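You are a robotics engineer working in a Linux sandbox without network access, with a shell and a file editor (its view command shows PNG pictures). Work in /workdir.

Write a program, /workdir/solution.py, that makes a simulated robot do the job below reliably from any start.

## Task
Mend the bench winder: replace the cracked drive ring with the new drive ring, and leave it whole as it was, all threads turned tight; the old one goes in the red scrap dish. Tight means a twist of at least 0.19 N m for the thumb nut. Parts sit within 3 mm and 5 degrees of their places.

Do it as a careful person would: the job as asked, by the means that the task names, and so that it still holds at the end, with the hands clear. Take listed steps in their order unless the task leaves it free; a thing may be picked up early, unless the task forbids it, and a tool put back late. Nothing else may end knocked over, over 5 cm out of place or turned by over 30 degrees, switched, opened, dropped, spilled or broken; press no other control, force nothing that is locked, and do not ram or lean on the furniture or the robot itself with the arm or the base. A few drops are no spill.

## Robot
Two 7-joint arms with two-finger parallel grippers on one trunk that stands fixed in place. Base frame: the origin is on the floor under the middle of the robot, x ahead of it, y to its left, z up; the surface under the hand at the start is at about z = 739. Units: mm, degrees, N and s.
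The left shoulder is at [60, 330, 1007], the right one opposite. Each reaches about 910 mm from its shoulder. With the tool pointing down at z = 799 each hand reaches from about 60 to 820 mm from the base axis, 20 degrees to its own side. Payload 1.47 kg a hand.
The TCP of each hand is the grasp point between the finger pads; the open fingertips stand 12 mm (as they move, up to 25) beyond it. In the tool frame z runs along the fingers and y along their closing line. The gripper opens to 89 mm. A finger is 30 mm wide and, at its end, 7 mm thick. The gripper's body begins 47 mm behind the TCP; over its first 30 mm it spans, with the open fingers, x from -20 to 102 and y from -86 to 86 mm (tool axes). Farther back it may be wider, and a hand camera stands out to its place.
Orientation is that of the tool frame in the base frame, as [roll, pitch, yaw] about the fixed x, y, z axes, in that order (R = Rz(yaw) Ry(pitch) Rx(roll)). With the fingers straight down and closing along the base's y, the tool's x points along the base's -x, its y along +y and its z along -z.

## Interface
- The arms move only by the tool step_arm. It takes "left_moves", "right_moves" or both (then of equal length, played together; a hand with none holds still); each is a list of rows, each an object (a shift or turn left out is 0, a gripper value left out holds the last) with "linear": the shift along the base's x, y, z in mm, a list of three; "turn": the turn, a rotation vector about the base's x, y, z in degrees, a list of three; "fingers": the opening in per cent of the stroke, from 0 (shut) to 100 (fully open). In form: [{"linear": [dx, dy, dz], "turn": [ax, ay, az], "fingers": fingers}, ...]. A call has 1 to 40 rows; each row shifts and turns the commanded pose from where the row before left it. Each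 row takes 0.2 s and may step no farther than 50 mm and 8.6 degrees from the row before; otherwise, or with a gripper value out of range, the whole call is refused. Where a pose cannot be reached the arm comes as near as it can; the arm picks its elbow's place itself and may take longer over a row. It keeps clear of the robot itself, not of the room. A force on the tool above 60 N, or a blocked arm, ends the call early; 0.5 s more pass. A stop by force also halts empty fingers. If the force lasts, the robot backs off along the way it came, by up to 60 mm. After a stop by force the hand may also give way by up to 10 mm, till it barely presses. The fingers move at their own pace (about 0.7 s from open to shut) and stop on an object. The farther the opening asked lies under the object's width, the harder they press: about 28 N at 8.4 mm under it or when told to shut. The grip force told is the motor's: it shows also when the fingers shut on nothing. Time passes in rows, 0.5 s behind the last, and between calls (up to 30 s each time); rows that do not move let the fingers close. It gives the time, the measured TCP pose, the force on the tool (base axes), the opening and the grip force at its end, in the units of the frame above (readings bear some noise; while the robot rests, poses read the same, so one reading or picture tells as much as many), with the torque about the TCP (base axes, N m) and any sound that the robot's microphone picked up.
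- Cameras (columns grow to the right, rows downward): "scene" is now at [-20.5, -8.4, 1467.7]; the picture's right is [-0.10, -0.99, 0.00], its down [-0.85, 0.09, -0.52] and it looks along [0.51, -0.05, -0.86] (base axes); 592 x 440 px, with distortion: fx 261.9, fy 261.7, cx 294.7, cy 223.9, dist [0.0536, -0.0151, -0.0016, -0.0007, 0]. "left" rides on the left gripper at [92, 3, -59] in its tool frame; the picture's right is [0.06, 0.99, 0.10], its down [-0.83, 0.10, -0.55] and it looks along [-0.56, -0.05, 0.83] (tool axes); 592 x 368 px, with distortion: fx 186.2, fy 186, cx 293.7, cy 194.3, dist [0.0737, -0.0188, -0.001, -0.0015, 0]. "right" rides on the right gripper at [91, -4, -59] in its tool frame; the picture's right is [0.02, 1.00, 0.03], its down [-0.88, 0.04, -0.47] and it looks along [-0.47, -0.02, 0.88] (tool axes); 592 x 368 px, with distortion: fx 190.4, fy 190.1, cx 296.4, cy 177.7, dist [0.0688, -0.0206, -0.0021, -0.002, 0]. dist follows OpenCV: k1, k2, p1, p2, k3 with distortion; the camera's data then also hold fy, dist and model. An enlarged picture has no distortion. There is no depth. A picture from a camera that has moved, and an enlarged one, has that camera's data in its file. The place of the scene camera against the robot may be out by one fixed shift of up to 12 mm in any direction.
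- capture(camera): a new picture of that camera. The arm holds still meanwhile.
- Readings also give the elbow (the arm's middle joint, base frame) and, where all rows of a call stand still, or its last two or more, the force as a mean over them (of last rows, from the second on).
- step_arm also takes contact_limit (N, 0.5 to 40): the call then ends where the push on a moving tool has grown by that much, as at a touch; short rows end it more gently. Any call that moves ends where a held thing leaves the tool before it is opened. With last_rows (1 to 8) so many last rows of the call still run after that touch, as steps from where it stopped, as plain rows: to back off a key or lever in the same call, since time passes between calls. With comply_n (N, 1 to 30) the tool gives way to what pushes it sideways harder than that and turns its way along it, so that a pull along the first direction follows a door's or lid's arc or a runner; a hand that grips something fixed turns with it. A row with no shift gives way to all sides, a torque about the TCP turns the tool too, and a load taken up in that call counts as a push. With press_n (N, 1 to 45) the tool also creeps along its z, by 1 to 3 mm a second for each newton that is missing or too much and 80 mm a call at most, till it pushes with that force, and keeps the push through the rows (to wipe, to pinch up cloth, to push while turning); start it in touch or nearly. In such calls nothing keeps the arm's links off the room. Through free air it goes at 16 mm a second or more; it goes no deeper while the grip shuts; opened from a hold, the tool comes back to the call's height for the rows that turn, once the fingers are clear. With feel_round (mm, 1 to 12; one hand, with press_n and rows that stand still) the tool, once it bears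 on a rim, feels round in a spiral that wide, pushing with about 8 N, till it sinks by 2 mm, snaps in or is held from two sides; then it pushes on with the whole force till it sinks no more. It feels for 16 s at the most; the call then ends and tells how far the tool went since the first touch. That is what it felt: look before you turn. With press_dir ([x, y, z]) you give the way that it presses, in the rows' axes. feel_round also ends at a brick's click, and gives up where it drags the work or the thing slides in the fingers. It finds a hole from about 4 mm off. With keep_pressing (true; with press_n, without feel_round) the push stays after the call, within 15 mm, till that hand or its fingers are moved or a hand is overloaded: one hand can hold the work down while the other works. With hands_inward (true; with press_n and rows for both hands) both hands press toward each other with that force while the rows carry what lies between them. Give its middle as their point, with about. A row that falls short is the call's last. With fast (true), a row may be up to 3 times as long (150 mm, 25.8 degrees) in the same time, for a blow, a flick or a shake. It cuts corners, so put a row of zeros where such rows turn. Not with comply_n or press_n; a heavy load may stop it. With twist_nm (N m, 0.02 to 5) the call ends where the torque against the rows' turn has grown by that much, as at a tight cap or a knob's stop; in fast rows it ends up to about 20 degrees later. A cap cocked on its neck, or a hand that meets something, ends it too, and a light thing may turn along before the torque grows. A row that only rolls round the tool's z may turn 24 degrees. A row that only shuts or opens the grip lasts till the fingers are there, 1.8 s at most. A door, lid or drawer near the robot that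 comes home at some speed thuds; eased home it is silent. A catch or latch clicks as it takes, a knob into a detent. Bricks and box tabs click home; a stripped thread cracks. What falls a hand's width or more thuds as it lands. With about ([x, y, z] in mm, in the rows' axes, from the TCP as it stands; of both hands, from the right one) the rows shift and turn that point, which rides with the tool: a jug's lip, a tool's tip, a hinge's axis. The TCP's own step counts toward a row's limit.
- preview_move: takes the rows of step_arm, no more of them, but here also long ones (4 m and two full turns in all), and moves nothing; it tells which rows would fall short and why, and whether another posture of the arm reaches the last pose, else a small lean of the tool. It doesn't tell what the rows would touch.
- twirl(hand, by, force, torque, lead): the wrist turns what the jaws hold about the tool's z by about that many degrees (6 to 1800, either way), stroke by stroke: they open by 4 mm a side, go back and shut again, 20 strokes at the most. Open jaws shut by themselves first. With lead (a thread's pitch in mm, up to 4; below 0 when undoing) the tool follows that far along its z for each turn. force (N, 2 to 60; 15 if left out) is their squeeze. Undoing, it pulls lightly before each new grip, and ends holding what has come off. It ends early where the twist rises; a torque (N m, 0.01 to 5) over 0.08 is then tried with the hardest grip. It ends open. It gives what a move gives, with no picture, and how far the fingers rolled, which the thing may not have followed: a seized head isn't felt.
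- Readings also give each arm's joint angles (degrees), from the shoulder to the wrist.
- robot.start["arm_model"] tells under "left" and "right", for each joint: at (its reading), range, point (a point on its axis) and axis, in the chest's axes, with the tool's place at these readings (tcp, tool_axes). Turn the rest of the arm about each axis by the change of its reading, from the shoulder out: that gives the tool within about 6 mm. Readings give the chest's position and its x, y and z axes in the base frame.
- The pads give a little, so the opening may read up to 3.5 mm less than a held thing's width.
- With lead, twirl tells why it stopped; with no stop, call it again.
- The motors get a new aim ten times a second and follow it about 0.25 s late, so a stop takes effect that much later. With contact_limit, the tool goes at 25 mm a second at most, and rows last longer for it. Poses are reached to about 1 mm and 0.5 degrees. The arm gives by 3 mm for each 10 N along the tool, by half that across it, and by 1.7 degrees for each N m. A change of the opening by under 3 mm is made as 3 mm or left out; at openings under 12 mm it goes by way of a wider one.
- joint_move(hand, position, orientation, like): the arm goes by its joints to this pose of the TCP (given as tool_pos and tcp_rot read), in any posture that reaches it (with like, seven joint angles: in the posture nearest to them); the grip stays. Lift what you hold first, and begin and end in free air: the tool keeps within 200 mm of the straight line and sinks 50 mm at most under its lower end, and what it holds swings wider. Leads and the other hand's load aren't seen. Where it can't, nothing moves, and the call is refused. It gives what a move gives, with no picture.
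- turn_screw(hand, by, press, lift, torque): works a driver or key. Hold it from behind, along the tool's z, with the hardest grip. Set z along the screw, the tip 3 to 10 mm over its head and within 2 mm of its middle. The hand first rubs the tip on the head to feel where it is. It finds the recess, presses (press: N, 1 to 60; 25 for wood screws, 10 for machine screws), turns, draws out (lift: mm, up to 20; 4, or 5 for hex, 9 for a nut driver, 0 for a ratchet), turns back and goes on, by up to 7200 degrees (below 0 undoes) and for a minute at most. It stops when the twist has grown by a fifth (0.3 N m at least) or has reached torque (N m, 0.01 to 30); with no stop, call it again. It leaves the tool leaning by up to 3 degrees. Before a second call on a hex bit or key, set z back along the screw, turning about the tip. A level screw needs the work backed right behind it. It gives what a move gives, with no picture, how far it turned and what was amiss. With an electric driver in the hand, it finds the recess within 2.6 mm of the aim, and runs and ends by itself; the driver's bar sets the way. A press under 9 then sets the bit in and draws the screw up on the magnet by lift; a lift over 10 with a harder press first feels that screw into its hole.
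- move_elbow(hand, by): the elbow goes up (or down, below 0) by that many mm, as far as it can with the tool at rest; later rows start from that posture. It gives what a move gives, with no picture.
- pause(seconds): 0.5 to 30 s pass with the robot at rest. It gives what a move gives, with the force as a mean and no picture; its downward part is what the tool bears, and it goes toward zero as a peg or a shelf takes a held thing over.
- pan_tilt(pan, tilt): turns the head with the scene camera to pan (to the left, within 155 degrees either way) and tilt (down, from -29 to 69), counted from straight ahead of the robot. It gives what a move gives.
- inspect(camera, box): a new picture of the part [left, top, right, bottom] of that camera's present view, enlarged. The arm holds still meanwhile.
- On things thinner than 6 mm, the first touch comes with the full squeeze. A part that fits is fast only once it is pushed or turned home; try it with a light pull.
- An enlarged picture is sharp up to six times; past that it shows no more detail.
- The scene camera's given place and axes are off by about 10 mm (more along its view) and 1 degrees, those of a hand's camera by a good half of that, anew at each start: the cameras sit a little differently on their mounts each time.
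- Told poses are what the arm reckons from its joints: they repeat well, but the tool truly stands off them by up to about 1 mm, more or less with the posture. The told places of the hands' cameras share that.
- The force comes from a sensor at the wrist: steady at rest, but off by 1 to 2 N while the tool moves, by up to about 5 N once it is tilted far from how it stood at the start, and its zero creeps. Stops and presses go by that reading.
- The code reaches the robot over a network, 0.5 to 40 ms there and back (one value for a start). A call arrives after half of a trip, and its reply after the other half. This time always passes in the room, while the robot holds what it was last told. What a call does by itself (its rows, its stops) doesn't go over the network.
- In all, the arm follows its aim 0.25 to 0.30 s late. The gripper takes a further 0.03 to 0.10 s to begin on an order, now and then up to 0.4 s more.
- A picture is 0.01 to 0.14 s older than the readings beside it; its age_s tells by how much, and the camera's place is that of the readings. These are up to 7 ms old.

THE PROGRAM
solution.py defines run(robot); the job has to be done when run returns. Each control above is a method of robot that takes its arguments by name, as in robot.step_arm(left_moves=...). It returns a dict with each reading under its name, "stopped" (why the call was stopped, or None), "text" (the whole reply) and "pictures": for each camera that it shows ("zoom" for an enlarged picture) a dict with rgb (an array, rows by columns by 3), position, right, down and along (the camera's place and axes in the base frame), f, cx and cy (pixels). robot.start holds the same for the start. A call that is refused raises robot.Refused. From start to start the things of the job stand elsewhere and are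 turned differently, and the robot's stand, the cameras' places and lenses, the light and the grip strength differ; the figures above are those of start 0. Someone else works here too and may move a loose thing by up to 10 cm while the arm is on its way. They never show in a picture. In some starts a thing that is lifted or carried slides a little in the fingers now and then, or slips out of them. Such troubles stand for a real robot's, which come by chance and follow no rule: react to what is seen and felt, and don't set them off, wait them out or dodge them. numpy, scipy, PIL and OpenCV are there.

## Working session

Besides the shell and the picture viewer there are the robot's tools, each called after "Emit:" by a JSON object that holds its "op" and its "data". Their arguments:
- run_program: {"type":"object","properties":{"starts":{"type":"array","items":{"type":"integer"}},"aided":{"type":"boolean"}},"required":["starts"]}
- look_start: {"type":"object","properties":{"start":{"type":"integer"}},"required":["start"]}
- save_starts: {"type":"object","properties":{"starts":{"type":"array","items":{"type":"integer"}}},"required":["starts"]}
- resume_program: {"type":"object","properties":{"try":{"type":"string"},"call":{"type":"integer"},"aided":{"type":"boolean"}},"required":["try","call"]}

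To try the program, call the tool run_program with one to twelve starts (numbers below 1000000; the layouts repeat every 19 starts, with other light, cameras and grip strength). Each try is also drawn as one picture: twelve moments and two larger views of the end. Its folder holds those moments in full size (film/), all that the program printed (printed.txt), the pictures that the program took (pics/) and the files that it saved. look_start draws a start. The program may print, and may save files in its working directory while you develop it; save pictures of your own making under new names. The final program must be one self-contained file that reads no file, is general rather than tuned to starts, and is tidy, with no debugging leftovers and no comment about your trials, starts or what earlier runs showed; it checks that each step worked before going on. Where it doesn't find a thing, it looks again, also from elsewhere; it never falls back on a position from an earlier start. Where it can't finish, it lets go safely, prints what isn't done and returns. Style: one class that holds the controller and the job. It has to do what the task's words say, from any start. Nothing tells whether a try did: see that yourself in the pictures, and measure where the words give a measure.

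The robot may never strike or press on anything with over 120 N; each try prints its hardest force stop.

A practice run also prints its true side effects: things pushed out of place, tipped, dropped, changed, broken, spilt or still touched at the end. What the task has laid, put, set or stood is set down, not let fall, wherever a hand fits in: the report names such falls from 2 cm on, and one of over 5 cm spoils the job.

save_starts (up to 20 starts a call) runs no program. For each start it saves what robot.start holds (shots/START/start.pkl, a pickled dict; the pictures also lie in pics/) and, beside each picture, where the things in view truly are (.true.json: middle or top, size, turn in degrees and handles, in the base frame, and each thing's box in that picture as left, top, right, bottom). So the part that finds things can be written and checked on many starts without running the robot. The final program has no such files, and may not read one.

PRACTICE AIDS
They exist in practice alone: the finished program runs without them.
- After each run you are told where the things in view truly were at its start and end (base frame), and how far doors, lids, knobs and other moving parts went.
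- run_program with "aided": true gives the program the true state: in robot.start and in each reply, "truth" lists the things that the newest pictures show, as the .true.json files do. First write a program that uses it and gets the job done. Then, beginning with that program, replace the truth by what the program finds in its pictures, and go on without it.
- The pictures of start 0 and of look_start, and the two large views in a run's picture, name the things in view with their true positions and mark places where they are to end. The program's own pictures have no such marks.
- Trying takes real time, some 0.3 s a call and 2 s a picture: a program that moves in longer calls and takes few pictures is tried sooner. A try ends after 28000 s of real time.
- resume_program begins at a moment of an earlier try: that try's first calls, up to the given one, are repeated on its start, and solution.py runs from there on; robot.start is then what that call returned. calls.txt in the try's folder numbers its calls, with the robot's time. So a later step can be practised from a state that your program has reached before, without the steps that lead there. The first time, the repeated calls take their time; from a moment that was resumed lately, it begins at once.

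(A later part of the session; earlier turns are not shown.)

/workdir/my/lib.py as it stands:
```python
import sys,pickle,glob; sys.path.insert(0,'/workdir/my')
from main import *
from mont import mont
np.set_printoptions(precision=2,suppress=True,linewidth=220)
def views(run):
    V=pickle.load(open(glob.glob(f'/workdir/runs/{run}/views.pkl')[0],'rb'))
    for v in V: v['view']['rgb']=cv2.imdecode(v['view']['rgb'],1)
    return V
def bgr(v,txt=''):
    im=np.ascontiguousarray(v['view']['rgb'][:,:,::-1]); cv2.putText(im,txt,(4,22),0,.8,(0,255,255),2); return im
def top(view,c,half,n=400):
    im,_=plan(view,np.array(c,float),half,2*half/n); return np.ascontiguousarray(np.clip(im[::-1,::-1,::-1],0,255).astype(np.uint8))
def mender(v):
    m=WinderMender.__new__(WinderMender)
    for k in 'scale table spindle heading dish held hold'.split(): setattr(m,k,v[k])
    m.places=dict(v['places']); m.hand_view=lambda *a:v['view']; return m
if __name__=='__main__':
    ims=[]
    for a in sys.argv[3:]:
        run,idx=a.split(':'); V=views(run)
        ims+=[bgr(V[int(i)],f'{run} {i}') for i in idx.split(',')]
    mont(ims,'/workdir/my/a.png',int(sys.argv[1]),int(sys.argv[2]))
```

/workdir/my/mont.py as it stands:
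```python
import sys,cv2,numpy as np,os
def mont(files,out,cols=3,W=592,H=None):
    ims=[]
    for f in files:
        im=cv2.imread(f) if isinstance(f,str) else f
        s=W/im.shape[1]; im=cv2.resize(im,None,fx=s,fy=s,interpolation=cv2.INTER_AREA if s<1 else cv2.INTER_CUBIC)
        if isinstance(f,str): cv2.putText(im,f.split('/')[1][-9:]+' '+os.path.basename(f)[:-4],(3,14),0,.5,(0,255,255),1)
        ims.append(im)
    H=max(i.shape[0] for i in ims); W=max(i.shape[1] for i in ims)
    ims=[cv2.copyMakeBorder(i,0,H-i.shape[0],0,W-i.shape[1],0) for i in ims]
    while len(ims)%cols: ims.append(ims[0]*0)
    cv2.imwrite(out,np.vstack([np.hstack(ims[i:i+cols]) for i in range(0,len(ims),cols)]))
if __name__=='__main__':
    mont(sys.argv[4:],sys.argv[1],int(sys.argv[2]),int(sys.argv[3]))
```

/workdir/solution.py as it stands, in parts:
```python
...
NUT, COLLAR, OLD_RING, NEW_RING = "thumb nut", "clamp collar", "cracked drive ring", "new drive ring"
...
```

```bash
cd /workdir && grep -n ">tighten_nut" runs/010_start*/log.txt; awk '/>start_nut/{f=1} f' runs/010_start19/log.txt | cut -c1-260 | sed 's/^ *//' | head -190
```

```text
runs/010_start0/log.txt:475:  >tighten_nut
runs/010_start11/log.txt:452:  >tighten_nut
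runs/010_start15/log.txt:548:  >tighten_nut
runs/010_start18/log.txt:549:  >tighten_nut
runs/010_start19/log.txt:452:  >tighten_nut
>start_nut
>slide_on 833.9
.#205 t 338.2 l 465.7 88.1 874.6 | 180.0 0.1 104.2 F -0.1 -0.5 -0.3 Mz 0.01 gap 27.6 24.4 q7 112
>check_hold
pic 35
<see_face ([465.55 88.74 859.79],1.039) 
<check_hold 0.000 TRUE [466.0, 89.0] top 860.2 tilt 0 hold [ -0.66 0. -14.81] top [465.55 88.74 859.79]
.#207 t 340.4 l 465.9 86.6 862.4 | -180.0 0.1 104.1 F 0.2 -0.2 -0.2 Mz 0.02 gap 27.6 24.1 q7 112
>check_hold
pic 36
<see_face ([465.85 87.49 847.59],1.042) 
<check_hold 0.000 TRUE [466.0, 87.0] top 848.2 tilt 0 hold [ -0.87 0.16 -14.81] top [465.85 87.49 847.59]
.#209 t 341.7 l 466.0 86.7 855.3 | -180.0 0.1 104.1 F 0.1 -0.3 -0.1 Mz 0.01 gap 27.6 24.4 q7 111
.#210 t 343.3 l 465.5 85.8 848.3 | -180.0 0.1 104.1 F 0.3 -0.6 0.8 Mz 0.0 gap 27.6 24.2 q7 111 contact_limit=4.0 stopped in row 5 (left hand): CONTACT
<slide_on True 
.#211 t 348.7 l 465.9 86.2 847.4 | -179.9 -0.2 -166.4 F -0.8 -3.4 1.2 Mz 0.03 gap 27.6 24.5 q7 -140 press_n=3 twist_nm=0.200
>nut_lifts
.#212 t 350.3 l 465.9 86.1 847.4 | -179.9 -0.2 -166.4 F 0.4 -1.5 0.8 Mz 0.0 gap 27.6 24.3 q7 -140 contact_limit=5.0 stopped in row 4 (left hand): CONTACT
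.#213 t 351.0 l 465.9 86.1 847.4 | -179.9 -0.2 -166.0 F -1.4 -2.6 1.0 Mz -0.01 gap 27.6 24.4 q7 -140
<nut_lifts False 
>let_go
.#214 t 352.0 l 467.0 87.2 847.3 | -180.0 -0.2 -166.0 F 0.2 -0.3 0.4 Mz 0.0 gap 37.6 0.0 q7 -140
.#215 t 353.2 l 466.3 86.8 875.4 | -179.9 -0.2 -166.0 F 0.2 -0.3 0.3 Mz 0.01 gap 37.6 0.0 q7 -138
>locate thumb nut
.#216 t 354.3 l 465.2 86.7 875.3 | -179.9 -0.2 179.0 F 0.1 -0.2 0.4 Mz 0.01 gap 41.6 0.1 q7 -153
>see_on_spindle thumb nut
pic 37
<see_on_spindle [465.29 86.27 832.43] TRUE [466.0, 86.0] top 832.9 tilt 0
<locate [465.29 86.27 832.43] 
>tighten_nut
>locate thumb nut
.#218 t 355.4 l 465.2 86.7 875.3 | -179.9 -0.2 179.0 F 0.1 -0.2 0.3 Mz 0.01 gap 41.6 0.0 q7 -153
>see_on_spindle thumb nut
pic 38
<see_on_spindle [465.29 86.27 832.45] TRUE [466.0, 86.0] top 832.9 tilt 0
<locate [465.29 86.27 832.45] 
>take_nut_again 194.0 832.4
.#220 t 356.3 l 464.9 86.7 874.3 | 180.0 0.3 179.0 F 0.0 -0.2 0.3 Mz 0.0 gap 38.8 0.1 q7 -152
.#221 t 359.4 l 465.5 86.4 874.8 | 179.6 0.1 14.2 F 0.2 -0.1 0.2 Mz 0.0 gap 38.8 0.1 q7 40
.#222 t 361.4 l 465.6 86.2 847.1 | 179.7 0.1 14.0 F 0.0 -0.3 0.6 Mz 0.01 gap 38.8 0.0 q7 38
.#223 t 362.4 l 465.5 86.3 847.2 | 179.7 0.2 14.1 F -0.2 0.2 1.0 Mz 0.02 gap 27.6 25.1 q7 38
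.#224 t 364.9 l 464.9 86.0 846.5 | 179.7 0.1 -166.3 F 0.0 -0.4 0.2 Mz 0.03 gap 27.6 25.6 q7 -137 twist_nm=0.120
>take_nut_again 194.0 831.8
.#225 t 365.9 l 464.9 86.0 846.6 | 179.7 0.1 -166.2 F 0.1 -0.1 0.4 Mz 0.01 gap 38.8 0.0 q7 -137
.#226 t 368.8 l 465.2 86.4 846.2 | 179.9 0.3 14.1 F 0.2 -0.1 0.5 Mz 0.01 gap 38.8 0.1 q7 38
.#227 t 369.8 l 465.2 86.3 846.4 | 179.9 0.3 13.9 F 0.1 -0.1 0.5 Mz 0.01 gap 38.8 0.1 q7 38
.#228 t 370.8 l 465.3 86.3 846.5 | 179.9 0.3 13.9 F 0.5 -0.4 0.4 Mz 0.02 gap 27.6 25.0 q7 38
.#229 t 373.3 l 465.2 86.0 845.8 | 179.9 0.3 -165.9 F 0.6 0.2 0.4 Mz -0.01 gap 27.6 25.0 q7 -137 twist_nm=0.120
>take_nut_again 194.0 831.2
.#230 t 374.3 l 465.2 86.0 845.9 | 179.9 0.3 -165.9 F 0.1 -0.2 0.6 Mz 0.01 gap 38.8 0.1 q7 -137
.#231 t 377.3 l 465.1 86.1 845.7 | 179.7 0.3 14.0 F 0.1 -0.5 0.4 Mz 0.01 gap 38.8 0.0 q7 37
.#232 t 378.2 l 465.5 86.3 845.8 | 179.7 0.3 13.9 F -0.1 -0.3 0.5 Mz 0.01 gap 38.8 0.0 q7 37
.#233 t 379.2 l 465.5 86.2 845.9 | 179.7 0.3 13.9 F 0.1 -0.5 0.4 Mz 0.02 gap 27.6 25.7 q7 37
.#234 t 381.8 l 465.1 86.1 845.2 | 179.9 -0.2 -166.1 F 0.0 0.0 0.2 Mz 0.01 gap 27.6 24.9 q7 -138 twist_nm=0.120
>take_nut_again 194.0 830.6
.#235 t 382.7 l 465.1 86.1 845.2 | 179.9 -0.2 -166.1 F -0.1 -0.1 0.3 Mz 0.0 gap 38.8 0.0 q7 -138
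.#236 t 385.7 l 465.2 86.5 845.1 | 179.9 0.1 14.0 F -0.1 -0.5 0.3 Mz 0.01 gap 38.8 0.2 q7 37
.#237 t 386.6 l 465.1 86.5 845.2 | 179.9 0.1 13.8 F -0.1 -0.4 0.2 Mz 0.01 gap 38.8 0.0 q7 37
.#238 t 387.6 l 465.2 86.0 845.3 | 179.9 0.1 13.8 F 0.6 -1.7 0.5 Mz 0.01 gap 27.6 25.1 q7 37
.#239 t 390.3 l 465.3 86.0 844.7 | 179.9 0.1 -166.1 F -0.1 -0.4 0.5 Mz 0.03 gap 27.6 25.6 q7 -138 twist_nm=0.120
>take_nut_again 194.0 829.9
.#240 t 391.2 l 465.3 86.0 844.7 | 179.9 0.1 -166.1 F -0.1 -0.2 0.4 Mz 0.01 gap 38.8 0.1 q7 -138
.#241 t 394.2 l 465.1 86.4 844.2 | 179.9 -0.1 14.0 F -0.1 -0.3 0.4 Mz 0.01 gap 38.8 0.2 q7 38
.#242 t 395.1 l 465.0 86.4 844.1 | 179.9 -0.1 13.8 F 0.0 -0.2 0.2 Mz 0.02 gap 38.8 0.1 q7 38
.#243 t 396.1 l 465.1 86.1 844.2 | 179.9 -0.1 13.8 F 0.3 -1.2 0.3 Mz 0.02 gap 27.6 25.4 q7 38
.#244 t 398.7 l 465.4 86.0 843.9 | 179.9 -0.1 -165.8 F 0.7 -0.3 0.2 Mz 0.0 gap 27.6 25.5 q7 -137 twist_nm=0.120
>take_nut_again 194.0 829.3
.#245 t 399.6 l 465.4 86.0 843.8 | 179.9 -0.1 -165.8 F 0.1 -0.2 0.2 Mz 0.0 gap 38.8 0.0 q7 -137
.#246 t 402.7 l 465.1 85.8 843.6 | -179.9 0.1 14.0 F 0.1 -0.3 0.2 Mz 0.0 gap 38.8 0.1 q7 38
.#247 t 403.7 l 465.2 85.8 843.6 | -179.9 0.1 14.1 F 0.0 -0.1 0.3 Mz 0.01 gap 38.8 0.0 q7 38
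.#248 t 404.6 l 465.3 86.0 844.5 | -179.9 0.1 14.1 F -0.3 0.0 0.2 Mz 0.02 gap 27.6 25.2 q7 38
.#249 t 407.2 l 465.4 86.2 843.7 | -179.9 0.1 -166.1 F -0.2 0.5 2.9 Mz 0.0 gap 27.6 25.3 q7 -137 twist_nm=0.120
>take_nut_again 194.0 828.7
.#250 t 408.2 l 465.3 86.1 843.3 | -179.9 0.1 -166.1 F 0.0 -0.2 0.3 Mz 0.01 gap 38.8 0.1 q7 -137
.#251 t 411.1 l 465.2 86.3 843.3 | 180.0 0.1 14.2 F 0.2 -0.2 0.3 Mz 0.01 gap 38.8 0.0 q7 38
.#252 t 412.1 l 465.2 86.2 843.5 | 179.9 0.1 14.0 F 0.0 -0.1 0.5 Mz 0.01 gap 38.8 0.2 q7 38
.#253 t 413.1 l 465.2 86.2 843.5 | 180.0 0.1 14.0 F 0.0 -0.2 0.6 Mz 0.03 gap 27.6 25.1 q7 38
.#254 t 415.6 l 465.1 86.2 842.9 | 180.0 0.1 -165.9 F 0.2 -0.1 0.5 Mz 0.03 gap 27.6 25.2 q7 -137 twist_nm=0.120
>take_nut_again 194.0 828.1
.#255 t 416.6 l 465.1 86.1 842.9 | 180.0 0.1 -166.0 F 0.0 -0.3 0.7 Mz 0.01 gap 38.8 0.0 q7 -137
.#256 t 419.6 l 465.2 86.5 842.4 | -179.9 0.0 14.1 F -0.1 -0.3 0.5 Mz 0.0 gap 38.8 0.1 q7 38
.#257 t 420.5 l 465.2 86.5 842.5 | -179.9 0.0 13.9 F 0.0 -0.3 0.6 Mz 0.0 gap 38.8 0.0 q7 38
.#258 t 421.7 l 465.3 86.2 842.6 | -180.0 -0.1 13.9 F 0.4 -1.3 0.6 Mz 0.01 gap 27.6 25.3 q7 37
.#259 t 424.2 l 465.0 86.2 841.9 | 180.0 -0.1 -166.0 F 0.1 -0.3 0.5 Mz 0.02 gap 27.6 24.4 q7 -138 twist_nm=0.120
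>take_nut_again 194.0 827.4
.#260 t 425.2 l 465.0 86.1 841.9 | 180.0 -0.1 -166.1 F -0.1 -0.4 0.5 Mz 0.0 gap 38.8 0.1 q7 -138
.#261 t 428.2 l 465.0 86.1 841.7 | 179.9 0.0 14.1 F -0.3 -0.4 0.4 Mz 0.01 gap 38.8 0.0 q7 37
.#262 t 429.1 l 465.0 86.1 841.7 | 179.9 0.0 14.0 F -0.1 -0.4 0.4 Mz 0.0 gap 38.8 0.1 q7 37
.#263 t 430.3 l 465.0 86.1 841.7 | 179.9 0.0 14.0 F -0.2 -0.5 0.5 Mz 0.02 gap 27.6 25.1 q7 37
.#264 t 436.3 l 465.6 86.0 841.4 | 179.9 0.0 -166.0 F 0.7 -1.3 0.3 Mz -0.01 gap 27.6 25.3 q7 -138 twist_nm=0.120
>take_nut_again 194.0 826.8
.#265 t 438.1 l 465.4 86.1 842.1 | 179.9 0.0 -166.0 F -0.1 -0.4 0.5 Mz 0.01 gap 38.8 0.0 q7 -138
.#266 t 441.0 l 465.1 86.2 842.1 | -179.9 -0.1 13.9 F 0.0 -0.5 0.3 Mz 0.01 gap 38.8 0.1 q7 37
.#267 t 442.0 l 465.1 86.3 842.1 | -179.9 -0.1 14.0 F -0.2 -0.4 0.4 Mz 0.01 gap 38.8 0.1 q7 38
.#268 t 442.9 l 465.2 86.1 842.1 | 180.0 -0.1 14.0 F 0.2 -1.3 0.4 Mz 0.02 gap 27.6 24.8 q7 38
.#269 t 448.9 l 465.3 86.1 841.5 | 180.0 -0.1 -166.1 F 0.8 -1.0 0.4 Mz -0.01 gap 27.6 24.9 q7 -138 twist_nm=0.120
>take_nut_again 194.0 826.2
.#270 t 450.7 l 465.4 86.2 842.3 | 180.0 -0.1 -166.1 F -0.1 -0.4 0.4 Mz 0.0 gap 38.8 0.0 q7 -138
.#271 t 453.7 l 465.2 86.2 841.9 | 179.9 -0.1 13.9 F 0.0 -0.1 0.3 Mz 0.01 gap 38.8 0.2 q7 37
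.#272 t 454.6 l 465.2 86.2 842.2 | 179.8 -0.1 13.8 F -0.2 -0.4 0.5 Mz 0.0 gap 38.8 0.2 q7 37
.#273 t 455.6 l 465.2 86.2 842.2 | 179.9 -0.1 13.8 F -0.1 -0.2 0.5 Mz 0.02 gap 27.6 24.9 q7 37
.#274 t 458.1 l 465.5 86.1 842.0 | 180.0 -0.1 -52.9 F 0.4 -0.1 0.5 Mz -0.3 gap 27.6 24.5 q7 -27 twist_nm=0.120 stopped in row 10 (left hand): the torque grew by the amount asked
.#275 t 459.1 l 465.5 86.1 842.0 | 180.0 -0.1 -52.3 F -0.3 -0.2 0.4 Mz 0.01 gap 38.8 0.2 q7 -26
>twist
.#276 t 460.2 l 465.5 86.1 842.0 | -180.0 -0.1 -52.4 F -0.4 -0.1 0.4 Mz 0.01 gap 38.8 0.1 q7 -26
<twist 0.010 
>take_nut_again 104.0 825.7
.#277 t 461.0 l 465.5 86.1 842.0 | -180.0 -0.1 -52.4 F -0.2 -0.1 0.4 Mz 0.0 gap 38.8 0.1 q7 -26
.#278 t 462.1 l 465.3 86.0 841.9 | -180.0 -0.1 -75.8 F -0.1 -0.4 0.4 Mz 0.0 gap 38.8 0.0 q7 -49
.#279 t 463.1 l 465.2 87.0 840.9 | 180.0 -0.1 -75.6 F -0.1 -0.4 0.4 Mz 0.0 gap 38.8 0.1 q7 -49
.#280 t 464.1 l 465.2 86.5 841.0 | 179.9 -0.1 -75.6 F -0.3 -0.2 0.4 Mz -0.04 gap 27.6 24.8 q7 -49
>twist
.#281 t 465.2 l 465.2 86.5 841.0 | 180.0 -0.1 -75.6 F 0.1 0.0 0.3 Mz 0.02 gap 27.6 25.2 q7 -49
<twist 0.020 
.#282 t 468.3 l 465.3 86.5 841.0 | -180.0 -0.1 -80.2 F 0.2 0.2 0.3 Mz -0.15 gap 27.6 24.9 q7 -54 twist_nm=0.270 stopped in row 6 (left hand): the torque grew by the amount asked
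>twist
.#283 t 469.4 l 465.3 86.5 841.0 | 180.0 -0.1 -80.1 F -0.1 0.1 0.2 Mz 0.05 gap 27.6 25.6 q7 -54
<twist 0.050 
.#284 t 470.4 l 465.3 86.5 841.0 | 180.0 -0.1 -80.7 F 0.3 0.1 0.3 Mz -0.25 gap 27.6 25.3 q7 -54 twist_nm=0.240 stopped in row 3 (left hand): the torque grew by the amount asked
>twist
.#285 t 471.6 l 465.3 86.5 841.0 | 179.9 -0.1 -80.4 F -0.2 -0.4 0.3 Mz -0.06 gap 27.6 24.3 q7 -54
<twist -0.060 
.#286 t 472.7 l 465.3 86.6 841.0 | 179.9 -0.1 -81.4 F -0.3 0.2 0.6 Mz -0.11 gap 27.6 24.5 q7 -55 twist_nm=0.350 stopped in row 3 (left hand): the torque grew by the amount asked
>twist
.#287 t 473.8 l 465.3 86.6 841.0 | 179.9 -0.1 -81.3 F 0.8 -0.3 0.3 Mz 0.05 gap 27.6 24.7 q7 -55
<twist 0.050 
.#288 t 474.8 l 465.3 86.6 841.0 | 179.9 -0.1 -81.7 F 0.1 0.1 0.4 Mz -0.13 gap 27.6 25.0 q7 -55 twist_nm=0.240 stopped in row 3 (left hand): the torque grew by the amount asked
>twist
.#289 t 475.9 l 465.3 86.6 841.0 | 179.9 -0.1 -81.5 F 0.8 -0.6 0.2 Mz -0.06 gap 27.6 24.6 q7 -55
<twist -0.060 
.#290 t 477.0 l 465.3 86.7 841.0 | 179.9 -0.1 -82.4 F 0.0 -0.1 0.3 Mz -0.14 gap 27.6 25.0 q7 -56 twist_nm=0.350 stopped in row 3 (left hand): the torque grew by the amount asked
>twist
.#291 t 478.2 l 465.3 86.7 841.0 | 179.9 -0.1 -82.3 F -0.4 0.0 0.5 Mz -0.08 gap 27.6 24.7 q7 -56
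<twist -0.080 
.#292 t 486.2 l 465.4 86.7 840.9 | 179.9 -0.1 -106.0 F 1.1 -0.1 0.3 Mz -0.13 gap 27.6 25.7 q7 -79 twist_nm=0.370 stopped in row 26 (left hand): the torque grew by the amount asked
>twist
.#293 t 487.4 l 465.4 86.7 840.9 | 179.9 -0.1 -105.7 F 1.4 -1.0 0.4 Mz 0.01 gap 27.6 24.9 q7 -78
<twist 0.010 
.#294 t 488.4 l 465.4 86.7 840.9 | 179.9 -0.1 -106.0 F 0.4 -0.2 0.4 Mz -0.14 gap 27.6 25.9 q7 -79 twist_nm=0.280 stopped in row 3 (left hand): the torque grew by the amount asked
>twist
.#295 t 489.6 l 465.4 86.7 840.9 | 179.9 -0.2 -105.8 F 1.4 -0.9 0.3 Mz 0.09 gap 27.6 26.0 q7 -78
<twist 0.090 
.#296 t 490.5 l 465.4 86.7 840.9 | 179.9 -0.2 -106.0 F 0.1 0.1 0.4 Mz -0.15 gap 27.6 25.7 q7 -79 twist_nm=0.200 stopped in row 3 (left hand): the torque grew by the amount asked
>twist
.#297 t 491.7 l 465.4 86.7 840.9 | 179.9 -0.2 -105.7 F 0.0 -0.4 0.5 Mz 0.05 gap 27.6 24.9 q7 -78
<twist 0.050 
.#298 t 492.6 l 465.5 86.8 840.9 | 179.9 -0.2 -106.0 F 1.4 -0.7 0.4 Mz -0.12 gap 27.6 25.7 q7 -79 twist_nm=0.240 stopped in row 3 (left hand): the torque grew by the amount asked
>twist
.#299 t 493.8 l 465.5 86.8 840.8 | 179.9 -0.2 -105.8 F -0.8 0.4 0.8 Mz 0.02 gap 27.6 25.5 q7 -78
<twist 0.020 
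.#300 t 494.7 l 465.5 86.8 840.8 | 179.9 -0.2 -106.1 F 0.7 -0.3 0.3 Mz -0.06 gap 27.6 26.5 q7 -79 twist_nm=0.270 stopped in row 3 (left hand): the torque grew by the amount asked
>twist
.#301 t 495.9 l 465.5 86.8 840.8 | 179.9 -0.2 -105.9 F 1.5 -0.8 0.3 Mz -0.01 gap 27.6 25.2 q7 -78
<twist -0.010 
.#302 t 496.9 l 465.5 86.9 840.8 | 179.9 -0.2 -106.5 F 1.3 -0.5 0.2 Mz -0.09 gap 27.6 25.8 q7 -79 twist_nm=0.300 stopped in row 3 (left hand): the torque grew by the amount asked
>twist
.#303 t 498.0 l 465.5 86.9 840.8 | 179.9 -0.2 -106.3 F -1.0 0.5 1.0 Mz 0.02 gap 27.6 25.1 q7 -79
<twist 0.020 
.#304 t 499.0 l 465.5 87.0 840.8 | 179.9 -0.2 -106.6 F -1.0 0.6 1.2 Mz -0.12 gap 27.6 25.3 q7 -79 twist_nm=0.270 stopped in row 3 (left hand): the torque grew by the amount asked
>twist
.#305 t 500.2 l 465.5 86.9 840.8 | 179.9 -0.2 -106.4 F -0.4 0.0 1.3 Mz 0.0 gap 27.6 25.5 q7 -79
<twist 0.000 
.#306 t 501.1 l 465.5 87.0 840.7 | 179.9 -0.2 -106.7 F 1.3 -0.4 0.2 Mz -0.11 gap 27.6 25.5 q7 -79 twist_nm=0.290 stopped in row 3 (left hand): the torque grew by the amount asked
>twist
.#307 t 502.3 l 465.5 87.0 840.7 | 179.9 -0.2 -106.4 F -1.2 0.7 2.1 Mz -0.03 gap 27.6 25.4 q7 -79
<twist -0.030 
.#308 t 503.2 l 465.5 87.0 840.7 | 179.9 -0.2 -106.7 F 0.4 -0.4 0.2 Mz -0.16 gap 27.6 25.8 q7 -79 twist_nm=0.320 stopped in row 3 (left hand): the torque grew by the amount asked
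>twist
.#309 t 504.4 l 465.5 87.0 840.7 | 179.9 -0.3 -106.6 F -0.5 -0.3 1.3 Mz 0.02 gap 27.6 25.6 q7 -79
<twist 0.020 
.#310 t 505.3 l 465.5 87.0 840.7 | 179.9 -0.3 -106.9 F -0.5 0.4 0.7 Mz -0.17 gap 27.6 25.6 q7 -80 twist_nm=0.270 stopped in row 3 (left hand): the torque grew by the amount asked
>twist
.#311 t 506.5 l 465.5 87.0 840.7 | 179.9 -0.3 -106.5 F -1.4 0.3 1.2 Mz -0.05 gap 27.6 26.0 q7 -79
<twist -0.050 
.#312 t 507.4 l 465.6 87.0 840.7 | 179.8 -0.1 -107.3 F 1.6 -0.7 0.3 Mz -0.18 gap 27.6 25.8 q7 -80 twist_nm=0.340 stopped in row 3 (left hand): the torque grew by the amount asked
>twist
.#313 t 508.6 l 465.6 87.0 840.6 | 179.9 -0.2 -107.0 F 1.5 -0.7 0.2 Mz 0.02 gap 27.6 25.6 q7 -80
<twist 0.020 
.#314 t 509.6 l 465.6 87.0 840.6 | 179.9 -0.2 -107.4 F -0.3 0.6 0.3 Mz -0.1 gap 27.6 25.4 q7 -80 twist_nm=0.270 stopped in row 3 (left hand): the torque grew by the amount asked
>twist
.#315 t 510.8 l 465.6 87.0 840.6 | 179.9 -0.2 -107.1 F 0.2 0.0 1.0 Mz -0.03 gap 27.6 25.7 q7 -80
<twist -0.030 
.#316 t 511.8 l 465.6 87.1 840.6 | 179.9 -0.2 -107.7 F -0.7 0.9 1.3 Mz -0.21 gap 27.6 25.5 q7 -80 twist_nm=0.320 stopped in row 3 (left hand): the torque grew by the amount asked
>twist
.#317 t 512.9 l 465.6 87.1 840.6 | 179.9 -0.2 -107.4 F -0.2 0.1 1.4 Mz -0.04 gap 27.6 25.1 q7 -80
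<twist -0.040 
.#318 t 514.0 l 465.6 87.2 840.6 | 179.9 -0.2 -108.3 F -0.1 0.6 0.5 Mz -0.18 gap 28.0 25.7 q7 -81 twist_nm=0.330 stopped in row 3 (left hand): the torque grew by the amount asked
>twist
.#319 t 515.1 l 465.6 87.2 840.5 | 179.9 -0.2 -107.9 F -1.1 0.7 2.2 Mz -0.07 gap 28.0 25.6 q7 -80
<twist -0.070 
```

```bash
cd /workdir && for s in 0 11 15 18; do echo == $s; awk '/>tighten_nut/{f=1} f&&/torque grew/{g=1} g' runs/010_start$s/log.txt | grep '#' | sed 's/^ *//; s/stopped in row/row/; s/(left hand): the torque grew by the amount asked/TW/' | cut -c1-170 | head -14; done; echo; grep '#' runs/010_start19/log.txt | tail -40 | sed 's/^ *//; s/stopped in row/row/; s/(left hand): the torque grew by the amount asked/TW/' | cut -c1-170
```

```text
== 0
.#248 t 403.3 l 465.4 86.4 845.0 | 179.9 -0.2 3.0 F -0.3 0.1 0.3 Mz 0.03 gap 27.6 24.7 q7 25 twist_nm=0.120 row 3 TW
.#249 t 404.2 l 465.4 86.4 845.0 | 179.9 -0.2 2.6 F -0.1 -0.1 0.3 Mz 0.01 gap 38.8 0.0 q7 25
.#250 t 405.1 l 465.5 86.4 845.1 | 179.9 -0.2 13.6 F 0.0 0.0 0.3 Mz 0.01 gap 38.8 0.1 q7 36
.#251 t 406.1 l 465.7 86.5 845.9 | 179.9 -0.2 13.5 F -0.1 -0.1 0.3 Mz 0.01 gap 38.8 0.0 q7 36
.#252 t 407.2 l 465.7 86.5 846.0 | 179.9 -0.2 14.0 F -0.2 -0.1 0.7 Mz 0.0 gap 27.6 24.4 q7 36
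.#253 t 409.8 l 465.6 86.4 845.4 | 179.9 0.2 -166.2 F -0.7 0.3 3.4 Mz 0.02 gap 27.6 24.6 q7 -138 twist_nm=0.120
.#254 t 410.7 l 465.5 86.5 844.2 | 179.9 0.2 -165.9 F -0.2 0.0 0.3 Mz 0.01 gap 38.8 0.1 q7 -138
.#255 t 413.7 l 465.8 86.3 844.3 | -179.9 0.2 14.1 F -0.5 0.0 0.4 Mz 0.01 gap 38.8 0.0 q7 36
.#256 t 414.6 l 466.0 86.8 844.7 | -179.9 0.2 14.0 F -0.2 -0.1 0.2 Mz 0.0 gap 38.8 0.0 q7 36
.#257 t 415.6 l 466.3 86.6 844.9 | -179.9 0.2 14.0 F -0.1 -0.4 0.2 Mz 0.0 gap 27.6 24.3 q7 36
.#258 t 418.1 l 465.3 86.4 844.2 | -179.9 0.0 -166.2 F -0.1 -0.2 0.5 Mz 0.02 gap 27.6 24.8 q7 -139 twist_nm=0.120
.#259 t 419.1 l 465.2 86.5 844.2 | -179.9 0.0 -166.3 F 0.0 -0.1 0.3 Mz 0.0 gap 38.4 0.0 q7 -139
.#260 t 422.0 l 465.7 86.8 843.9 | 179.9 0.0 13.8 F -0.1 -0.2 0.4 Mz 0.01 gap 38.4 0.0 q7 36
.#261 t 422.9 l 465.8 86.9 843.9 | 179.9 0.0 13.8 F -0.1 -0.3 0.4 Mz 0.01 gap 38.4 0.1 q7 36
== 11
.#224 t 368.9 l 488.2 156.9 849.1 | 179.9 -0.1 -25.6 F -0.2 -0.3 0.1 Mz 0.02 gap 26.0 25.2 q7 -1 twist_nm=0.120 row 5 TW
.#225 t 369.9 l 488.2 156.9 849.2 | 179.9 -0.1 -25.6 F -0.2 -0.8 0.0 Mz 0.0 gap 37.2 0.1 q7 -1
.#226 t 371.8 l 488.1 157.0 849.1 | 179.7 -0.1 23.0 F -0.4 -0.4 -0.1 Mz 0.0 gap 37.2 0.0 q7 47
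.#227 t 372.8 l 488.1 157.0 849.1 | 179.7 -0.1 22.8 F -0.6 -0.3 -0.1 Mz 0.0 gap 37.2 0.1 q7 47
.#228 t 373.9 l 488.2 156.8 849.2 | 179.7 -0.1 22.8 F 0.1 -1.1 -0.3 Mz 0.0 gap 26.5 25.6 q7 47
.#229 t 376.6 l 488.6 156.8 848.4 | 180.0 0.0 -157.5 F -1.0 0.5 2.8 Mz 0.02 gap 26.5 25.2 q7 -131 twist_nm=0.120
.#230 t 377.6 l 488.4 156.6 847.4 | -180.0 0.0 -157.1 F -0.7 -0.2 0.0 Mz 0.01 gap 37.2 0.1 q7 -130
.#231 t 380.5 l 488.3 156.9 848.1 | 179.8 -0.1 23.0 F -0.2 -0.6 -0.1 Mz 0.01 gap 37.2 0.1 q7 47
.#232 t 381.5 l 488.3 156.5 848.1 | 179.8 -0.1 22.8 F -0.3 -0.6 0.0 Mz 0.01 gap 37.2 0.0 q7 46
.#233 t 382.7 l 488.1 156.7 848.1 | 179.9 -0.1 22.8 F -0.6 0.1 0.3 Mz 0.02 gap 26.5 25.0 q7 47
.#234 t 385.2 l 488.4 156.8 847.6 | 179.9 0.0 -157.3 F -1.1 0.5 2.7 Mz 0.02 gap 26.5 25.0 q7 -131 twist_nm=0.120
.#235 t 386.2 l 488.5 156.7 846.3 | 179.9 0.0 -156.8 F -0.5 -0.3 0.1 Mz 0.01 gap 37.2 0.1 q7 -130
.#236 t 389.1 l 488.5 156.2 846.8 | -179.9 0.1 23.1 F -0.4 -0.5 -0.3 Mz 0.01 gap 37.2 0.2 q7 47
.#237 t 390.1 l 488.4 156.1 846.8 | -179.9 0.1 22.9 F -0.5 -0.4 -0.3 Mz 0.0 gap 37.2 0.0 q7 47
== 15
.#266 t 437.1 l 694.8 53.2 834.2 | 179.9 0.2 -151.4 F -1.0 -0.4 0.2 Mz -0.02 gap 25.4 25.4 q7 -131 twist_nm=0.120 row 10 TW
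.#267 t 438.0 l 694.8 53.3 834.1 | 179.8 0.2 -151.4 F -0.9 -0.2 0.0 Mz 0.0 gap 35.5 0.0 q7 -131
.#268 t 441.0 l 695.3 53.0 834.1 | -180.0 0.1 21.5 F -0.9 -0.2 -0.1 Mz 0.0 gap 35.5 0.1 q7 32
.#269 t 441.9 l 695.3 53.0 834.2 | -180.0 0.1 21.5 F -0.9 -0.1 -0.1 Mz 0.0 gap 35.5 0.0 q7 32
.#270 t 442.9 l 694.3 53.0 833.9 | -180.0 0.1 21.5 F -2.6 -0.7 -0.1 Mz 0.01 gap 25.0 24.6 q7 32
.#271 t 445.4 l 695.3 53.3 833.3 | 179.9 0.1 -158.6 F 1.7 0.1 -0.3 Mz -0.02 gap 25.0 24.6 q7 -138 twist_nm=0.120
.#272 t 446.4 l 694.2 53.3 833.3 | 179.9 0.1 -158.6 F -0.8 0.1 0.0 Mz 0.0 gap 35.5 0.1 q7 -138
.#273 t 449.3 l 693.9 52.8 832.9 | 179.8 0.0 21.3 F -0.9 0.0 -0.3 Mz 0.0 gap 35.5 0.0 q7 32
.#274 t 450.2 l 694.1 53.2 833.1 | 179.7 0.0 21.2 F -0.8 -0.3 -0.2 Mz 0.0 gap 35.5 0.0 q7 32
.#275 t 451.4 l 694.1 53.2 833.2 | 179.7 0.0 21.7 F -1.1 -0.2 0.1 Mz 0.02 gap 25.0 25.2 q7 32
.#276 t 453.9 l 695.2 53.4 832.4 | -180.0 0.1 -158.6 F 2.2 -0.7 0.5 Mz 0.01 gap 25.0 25.2 q7 -138 twist_nm=0.120
.#277 t 454.9 l 694.5 53.6 832.1 | -180.0 0.1 -158.7 F -0.9 -0.1 0.0 Mz -0.01 gap 35.5 0.2 q7 -138
.#278 t 457.8 l 694.7 53.3 831.7 | 179.9 0.0 21.6 F -1.1 -0.3 0.0 Mz -0.01 gap 35.5 0.1 q7 33
.#279 t 458.8 l 694.7 53.5 831.6 | 179.9 0.0 21.5 F -1.0 -0.3 0.0 Mz 0.0 gap 35.5 0.0 q7 33
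== 18
.#317 t 547.0 l 441.1 -70.4 849.3 | -180.0 -0.1 -78.4 F 0.8 0.1 0.6 Mz -0.16 gap 26.5 24.9 q7 -20 twist_nm=0.120 row 12 TW
.#318 t 548.0 l 441.1 -70.4 849.3 | 180.0 -0.1 -77.8 F 0.2 0.5 0.6 Mz 0.0 gap 37.7 0.2 q7 -20
.#319 t 549.1 l 441.1 -70.4 849.3 | 180.0 -0.1 -77.8 F 0.3 0.6 0.8 Mz 0.01 gap 37.7 0.1 q7 -20
.#320 t 549.9 l 441.1 -70.4 849.3 | 180.0 -0.1 -77.8 F 0.3 0.5 0.7 Mz 0.01 gap 37.7 0.1 q7 -20
.#321 t 550.9 l 440.5 -71.2 849.3 | -179.9 -0.1 -91.2 F 0.4 0.4 0.7 Mz 0.0 gap 37.7 0.1 q7 -32
.#322 t 551.8 l 441.0 -70.4 848.0 | 180.0 -0.1 -91.0 F 0.3 0.4 0.6 Mz 0.0 gap 37.7 0.0 q7 -32
.#323 t 552.8 l 441.0 -70.4 848.0 | -179.9 -0.1 -91.0 F 0.9 -0.5 0.5 Mz 0.07 gap 26.9 26.2 q7 -32
.#324 t 554.0 l 441.0 -70.4 848.0 | -179.9 -0.1 -91.0 F 0.3 0.7 1.0 Mz 0.0 gap 26.9 25.8 q7 -32
.#325 t 560.4 l 441.1 -70.2 848.0 | 180.0 -0.1 -108.2 F 0.8 0.3 0.8 Mz -0.06 gap 26.9 24.6 q7 -48 twist_nm=0.290 row 18 TW
.#326 t 561.6 l 441.1 -70.2 848.0 | -180.0 -0.1 -108.0 F 0.3 0.6 1.3 Mz 0.0 gap 26.9 25.0 q7 -48
.#327 t 562.7 l 441.1 -70.1 848.0 | -180.0 -0.1 -108.9 F 1.0 0.1 0.5 Mz -0.08 gap 26.9 25.1 q7 -49 twist_nm=0.290 row 3 TW
.#328 t 563.9 l 441.1 -70.1 848.0 | 180.0 -0.1 -108.7 F -0.1 1.2 1.7 Mz -0.04 gap 26.9 24.9 q7 -49
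.#329 t 572.8 l 441.1 -70.2 848.0 | -179.8 0.1 -138.1 F 0.7 -0.1 0.5 Mz 0.19 gap 26.9 26.2 q7 -76 twist_nm=0.330
.#330 t 574.0 l 441.1 -70.2 847.9 | -179.8 0.1 -138.3 F 0.3 0.0 0.5 Mz 0.11 gap 26.9 26.5 q7 -76

.#536 t 846.3 l 466.1 87.5 841.2 | 180.0 -0.3 -118.5 F 0.8 -0.3 0.0 Mz -0.07 gap 27.6 24.4 q7 -87 twist_nm=0.280 row 3 TW
.#537 t 847.5 l 466.1 87.5 841.2 | 179.9 -0.3 -118.3 F -0.6 0.4 0.2 Mz 0.0 gap 27.6 24.7 q7 -87
.#538 t 848.5 l 466.1 87.5 841.2 | 179.9 -0.3 -118.5 F 0.7 0.0 0.1 Mz -0.14 gap 27.6 24.8 q7 -87 twist_nm=0.280 row 3 TW
.#539 t 849.7 l 466.1 87.5 841.2 | 179.9 -0.3 -118.3 F 0.1 -0.3 0.9 Mz 0.02 gap 27.6 24.7 q7 -87
.#540 t 850.6 l 466.1 87.6 841.2 | -180.0 -0.3 -118.6 F -0.6 0.7 0.8 Mz -0.08 gap 27.6 25.0 q7 -87 twist_nm=0.260 row 3 TW
.#541 t 851.8 l 466.1 87.5 841.2 | 179.9 -0.3 -118.4 F -0.8 0.8 0.9 Mz 0.0 gap 27.6 24.6 q7 -87
.#542 t 852.7 l 466.2 87.6 841.2 | 179.9 -0.3 -118.7 F 0.7 -0.1 0.0 Mz -0.1 gap 27.6 24.8 q7 -87 twist_nm=0.280 row 3 TW
.#543 t 853.9 l 466.2 87.5 841.2 | 179.9 -0.3 -118.4 F -0.9 0.5 1.9 Mz 0.05 gap 27.6 24.8 q7 -87
.#544 t 854.8 l 466.2 87.6 841.2 | 179.9 -0.3 -118.7 F 0.1 0.2 -0.1 Mz -0.08 gap 27.6 24.9 q7 -87 twist_nm=0.230 row 3 TW
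.#545 t 856.0 l 466.2 87.6 841.2 | 179.9 -0.3 -118.5 F -1.0 0.5 1.6 Mz 0.02 gap 27.6 25.5 q7 -87
.#546 t 856.9 l 466.2 87.7 841.2 | 179.9 -0.3 -119.2 F 1.0 -0.3 -0.1 Mz -0.13 gap 27.6 24.8 q7 -88 twist_nm=0.260 row 3 TW
.#547 t 858.1 l 466.2 87.6 841.2 | 179.9 -0.3 -118.8 F -0.3 -0.1 0.1 Mz -0.04 gap 27.6 25.1 q7 -87
.#548 t 859.2 l 466.3 87.8 841.1 | 180.0 -0.3 -119.6 F 0.2 0.4 0.1 Mz -0.15 gap 27.6 25.2 q7 -88 twist_nm=0.320 row 3 TW
.#549 t 860.4 l 466.3 87.7 841.2 | 179.9 -0.3 -119.3 F 0.5 -0.2 0.5 Mz 0.04 gap 27.6 25.4 q7 -88
.#550 t 861.3 l 466.3 87.8 841.1 | 179.9 -0.3 -119.7 F 1.0 -0.1 -0.1 Mz -0.08 gap 27.6 25.1 q7 -88 twist_nm=0.240 row 3 TW
.#551 t 862.4 l 466.3 87.8 841.1 | 179.9 -0.3 -119.4 F 2.0 -0.9 -0.3 Mz -0.05 gap 27.6 25.0 q7 -88
.#552 t 863.4 l 466.3 87.8 841.1 | 179.9 -0.3 -119.8 F 0.5 0.1 -0.2 Mz -0.2 gap 27.6 25.0 q7 -88 twist_nm=0.330 row 3 TW
.#553 t 864.6 l 466.3 87.8 841.1 | 179.9 -0.3 -119.6 F -0.1 -0.2 1.2 Mz 0.1 gap 27.6 24.6 q7 -88
.#554 t 865.5 l 466.4 87.9 841.1 | 179.9 -0.3 -120.0 F 1.0 -0.1 -0.2 Mz -0.15 gap 27.6 24.4 q7 -88 twist_nm=0.180 row 3 TW
.#555 t 866.7 l 466.4 87.9 841.1 | 179.9 -0.3 -119.8 F 0.0 0.5 -0.1 Mz -0.06 gap 27.6 25.2 q7 -88
.#556 t 874.9 l 466.7 87.3 841.1 | -179.7 0.0 -141.6 F 1.4 -0.8 -0.4 Mz -0.03 gap 27.6 24.4 q7 -109 twist_nm=0.340 row 23 TW
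.#557 t 876.1 l 466.7 87.3 841.1 | -179.7 0.1 -141.6 F 0.3 -0.2 -0.2 Mz 0.08 gap 27.6 24.0 q7 -109
.#558 t 877.1 l 466.8 87.4 841.1 | -179.7 0.1 -142.0 F 1.0 -0.1 -0.3 Mz -0.16 gap 27.6 23.2 q7 -110 twist_nm=0.200 row 3 TW
.#559 t 878.2 l 466.8 87.4 841.1 | -179.7 0.1 -141.8 F 0.5 0.1 -0.2 Mz 0.0 gap 27.6 24.1 q7 -110
.#560 t 879.3 l 466.9 87.4 841.1 | -179.8 -0.2 -142.5 F 1.3 -0.3 -0.2 Mz -0.07 gap 27.6 23.6 q7 -110 twist_nm=0.280 row 3 TW
.#561 t 880.4 l 466.9 87.4 841.1 | -179.8 -0.1 -142.4 F 1.0 -0.4 -0.2 Mz -0.11 gap 27.6 23.8 q7 -110
.#562 t 888.4 l 467.1 86.8 841.2 | -179.6 0.4 -163.8 F 1.2 -0.8 -0.3 Mz -0.03 gap 27.6 24.5 q7 -131 twist_nm=0.390 row 23 TW
.#563 t 889.6 l 467.2 86.8 841.2 | -179.6 0.4 -163.8 F 0.4 -0.4 0.0 Mz -0.03 gap 27.6 24.2 q7 -131
.#564 t 890.7 l 467.6 86.7 841.1 | -180.0 0.0 -164.7 F 0.6 -0.2 0.1 Mz -0.12 gap 27.6 25.2 q7 -132 twist_nm=0.310 row 3 TW
.#565 t 891.8 l 467.5 86.7 841.1 | 180.0 -0.1 -164.4 F 0.4 -0.1 -0.2 Mz 0.06 gap 27.6 24.7 q7 -132
.#566 t 892.8 l 467.6 86.7 841.1 | -179.9 -0.1 -164.7 F 0.7 -0.3 -0.3 Mz -0.16 gap 27.6 24.5 q7 -132 twist_nm=0.220 row 3 TW
.#567 t 894.0 l 467.6 86.7 841.1 | -179.9 -0.1 -164.4 F 0.3 -0.7 -0.2 Mz -0.08 gap 27.6 24.7 q7 -132
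.#568 t 895.0 l 467.8 86.8 841.1 | -179.9 -0.1 -165.2 F 0.6 -0.1 -0.3 Mz -0.12 gap 27.6 24.7 q7 -132 twist_nm=0.360 row 3 TW
.#569 t 896.1 l 467.7 86.8 841.1 | -179.9 -0.1 -164.9 F 0.6 -0.9 -0.2 Mz -0.11 gap 27.6 25.0 q7 -132
.#570 t 897.2 l 467.9 86.8 841.1 | -179.9 -0.1 -165.7 F 0.7 -0.1 -0.2 Mz -0.17 gap 27.6 24.8 q7 -133 twist_nm=0.390 row 3 TW
.#571 t 898.4 l 467.9 86.8 841.1 | -179.8 -0.1 -165.4 F 0.3 -0.7 -0.2 Mz -0.12 gap 27.6 24.7 q7 -133
.#572 t 907.3 l 467.7 85.5 841.6 | -179.7 0.3 165.0 F 0.7 -3.0 -0.1 Mz 0.23 gap 28.0 23.8 q7 -161 twist_nm=0.400
.#573 t 908.3 l 467.5 86.4 841.5 | 179.8 0.2 164.5 F 0.2 -0.4 -0.1 Mz 0.02 gap 44.8 0.2 q7 -161
.#574 t 909.5 l 467.4 86.7 875.4 | 179.8 0.2 164.5 F 0.3 -0.4 -0.3 Mz 0.01 gap 44.8 0.0 q7 -162
.#575 t 913.6 l 230.4 580.6 1069.2 | -179.9 -0.2 -83.8 F 0.5 -0.5 -0.2 Mz 0.0 gap 44.8 0.1 q7 -127
```

```bash
cd /workdir && ls runs/010_start19 runs/010_start19/film; sed -n 270,280p runs/010_start19/calls.txt | cut -c1-300
```

```text
runs/010_start19:
calls.txt
film
film.png
log.txt
pics
printed.txt
solution.py
views.pkl

runs/010_start19/film:
00_0s.png
01_33s.png
02_71s.png
03_109s.png
04_158s.png
05_229s.png
06_288s.png
07_399s.png
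08_549s.png
09_678s.png
10_797s.png
11_914s.png
270 450.7 s step_arm
271 453.7 s step_arm
272 454.6 s step_arm
273 455.6 s step_arm
274 458.1 s step_arm
275 459.1 s step_arm
276 460.2 s step_arm
277 461.0 s step_arm
278 462.1 s step_arm
279 463.1 s step_arm
280 464.1 s step_arm
```

```bash
cd /workdir && grep -ihE "sound|crack[s ]|thud|click|heard" runs/010_start*/log.txt | grep -v "cracked drive" | cut -c1-260 | head -20; python3 - <<'E'
import sys; sys.path.insert(0,'my')
from lib import *
V=views('010_start19')
v=V[38]
for k,t in v['T'].items(): print(k,t)
print(v['spindle'],v['table'],v['scale'],v['heading'])
E
grep "try_winder" runs/010_start19/log.txt; ls my
```

```text
new drive ring {'name': 'new drive ring', 'centre': [466.0, 87.0, 796.0], 'size': [44.0, 44.0, 13.0], 'yaw': 133.0, 'tilt': 0, 'foot_top_z': [789.0, 802.0]}
clamp collar {'name': 'clamp collar', 'centre': [465.0, 86.0, 808.0], 'size': [29.0, 29.0, 11.0], 'yaw': -88.0, 'tilt': 0, 'foot_top_z': [802.0, 814.0]}
thumb nut {'name': 'thumb nut', 'centre': [466.0, 86.0, 827.0], 'size': [28.0, 28.0, 12.0], 'yaw': 91.0, 'tilt': 0, 'foot_top_z': [820.0, 833.0]}
cracked drive ring {'name': 'cracked drive ring', 'centre': [432.0, -137.0, 750.0], 'size': [44.0, 44.0, 13.0], 'yaw': -89.0, 'tilt': 0, 'foot_top_z': [743.0, 757.0]}
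red scrap dish {'name': 'red scrap dish', 'top': [430.0, -137.0, 743.0], 'size': [106.0, 78.0], 'yaw': -105.0}
leaflet {'name': 'leaflet', 'centre': [714.0, 138.0, 867.0], 'size': [404.0, 185.0, 255.0], 'yaw': -80.0, 'tilt': 0, 'foot_top_z': [739.0, 994.0]}
scrap dish {'name': 'scrap dish', 'centre': [430.0, -137.0, 754.0], 'size': [117.0, 88.0, 30.0], 'yaw': -105.0, 'tilt': 0, 'foot_top_z': [739.0, 769.0]}
hip section {'name': 'hip section', 'centre': [414.0, -496.0, 763.0], 'size': [83.0, 56.0, 48.0], 'yaw': -35.0, 'tilt': 0, 'foot_top_z': [739.0, 787.0]}
bust section {'name': 'bust section', 'centre': [440.0, -330.0, 757.0], 'size': [78.0, 54.0, 36.0], 'yaw': -127.0, 'tilt': 0, 'foot_top_z': [739.0, 775.0]}
[465.29  86.27] 738.7737237504996 1.0348816672712806 2.2025983333587646
    >try_winder <view> [488.6 46.37] 2.2
    <try_winder True spindle [465.29 86.27] table 738.8 scale 1.035 heading 2.2 err [ 5.07 -2.24 13.58 0.01 -0.43 -0.65]
a.png
b.png
build.sh
dbg.py
ed.py
exp2.py
exp_base.py
lib.py
main.py
mont.py
scenes0.png
scenes1.png
vis0.py
```

```bash
cd /workdir && cat > my/expT.py <<'E'
import numpy as np
def run(robot):
    def show(tag,r,t=False):
        skip = ('time_s', 'left_', 'right_', 'chest', 'head pan', 'left joints allow', 'right joints allow')
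        print(tag,r['time_s'],r['left_tool_pos'],r['left_tcp_rot'],'F',r['left_ft_force'],'M',r['left_moment'],r['left_finger_gap'],r['left_finger_force'],*[l for l in r['text'].split('\n') if not l.startswith(skip)])
    def nut():
        r=robot.capture(camera='left'); t=[t for t in r['truth'] if t['name']=='thumb nut'][0]
        print('    NUT',t['yaw'],t['foot_top_z'],'M',r['left_moment'])
    st=lambda rows,**k: robot.step_arm(left_moves=rows,**k)
    nut()
    show('open',st([{'fingers':44}]))
    show('back',st([{'turn':[0,0,0]}]+[{'turn':[0,0,20]}]*9))
    show('shut',st([{'fingers':0}]))
    nut()
    show('turn',st([{'turn':[0,0,-5]}]*8)); nut()
    for i in range(24):
        show('t3',st([{'turn':[0,0,-1.5]}]*2)); nut()
    print([st([{'linear':[0,0,0]}])['left_moment'][2] for _ in range(8)])
    show('open',st([{'fingers':44}])); nut()
E
cp my/expT.py solution.py
```

```text
(no output)
```

Emit:
{"op": "resume_program", "data": {"try": "010_start19", "call": 269, "aided": true}}

```text
start 19: the program crashed; ended at 449 s after 1 calls; force stops 0; side effects: bw nut is still touched; picture: runs/011_start19/film.png
truly, at the start (base frame, mm): new drive ring middle [389.0, 197.0, 746.0], turned 134.0 degrees; clamp collar middle [466.0, 86.0, 808.0], turned -88.0 degrees; thumb nut middle [466.0, 86.0, 820.0], turned -88.0 degrees; cracked drive ring middle [466.0, 86.0, 795.0], turned -88.0 degrees; red scrap dish top [430.0, -136.0, 743.0], turned -105.0 degrees; scrap dish middle [430.0, -136.0, 754.0], turned -105.0 degrees; bust section middle [440.0, -330.0, 757.0], turned -127.0 degrees; waist section middle [551.0, -349.0, 760.0], turned -151.0 degrees; shoulder section middle [605.0, -438.0, 766.0], turned -109.0 degrees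; leaflet middle [714.0, 138.0, 867.0], turned -80.0 degrees; hip section middle [414.0, -496.0, 763.0], turned -35.0 degrees
truly, at the end (base frame, mm): new drive ring middle [466.0, 87.0, 796.0], turned 133.0 degrees; clamp collar middle [465.0, 86.0, 808.0], turned -88.0 degrees; thumb nut middle [466.0, 86.0, 820.0], turned 92.0 degrees; cracked drive ring middle [432.0, -137.0, 750.0], turned -89.0 degrees; red scrap dish top [430.0, -137.0, 743.0], turned -105.0 degrees; scrap dish middle [430.0, -137.0, 754.0], turned -105.0 degrees; leaflet middle [714.0, 138.0, 867.0], turned -80.0 degrees; hip section middle [414.0, -496.0, 763.0], turned -35.0 degrees; bust section middle [440.0, -330.0, 757.0], turned -127.0 degrees
Traceback (most recent call last):
  File "solution.py", line 10, in run
    nut()
    ~~~^^
  File "solution.py", line 8, in nut
    print('    NUT',t['yaw'],t['foot_top_z'],'M',r['left_moment'])
                                                 ~^^^^^^^^^^^^^^^
KeyError: 'left_moment'
```

```bash
cd /workdir && sed -i "s/,t\['foot_top_z'\],'M',r\['left_moment'\])/,t['foot_top_z'])/" my/expT.py && cp my/expT.py solution.py
```

```text
(no output)
```

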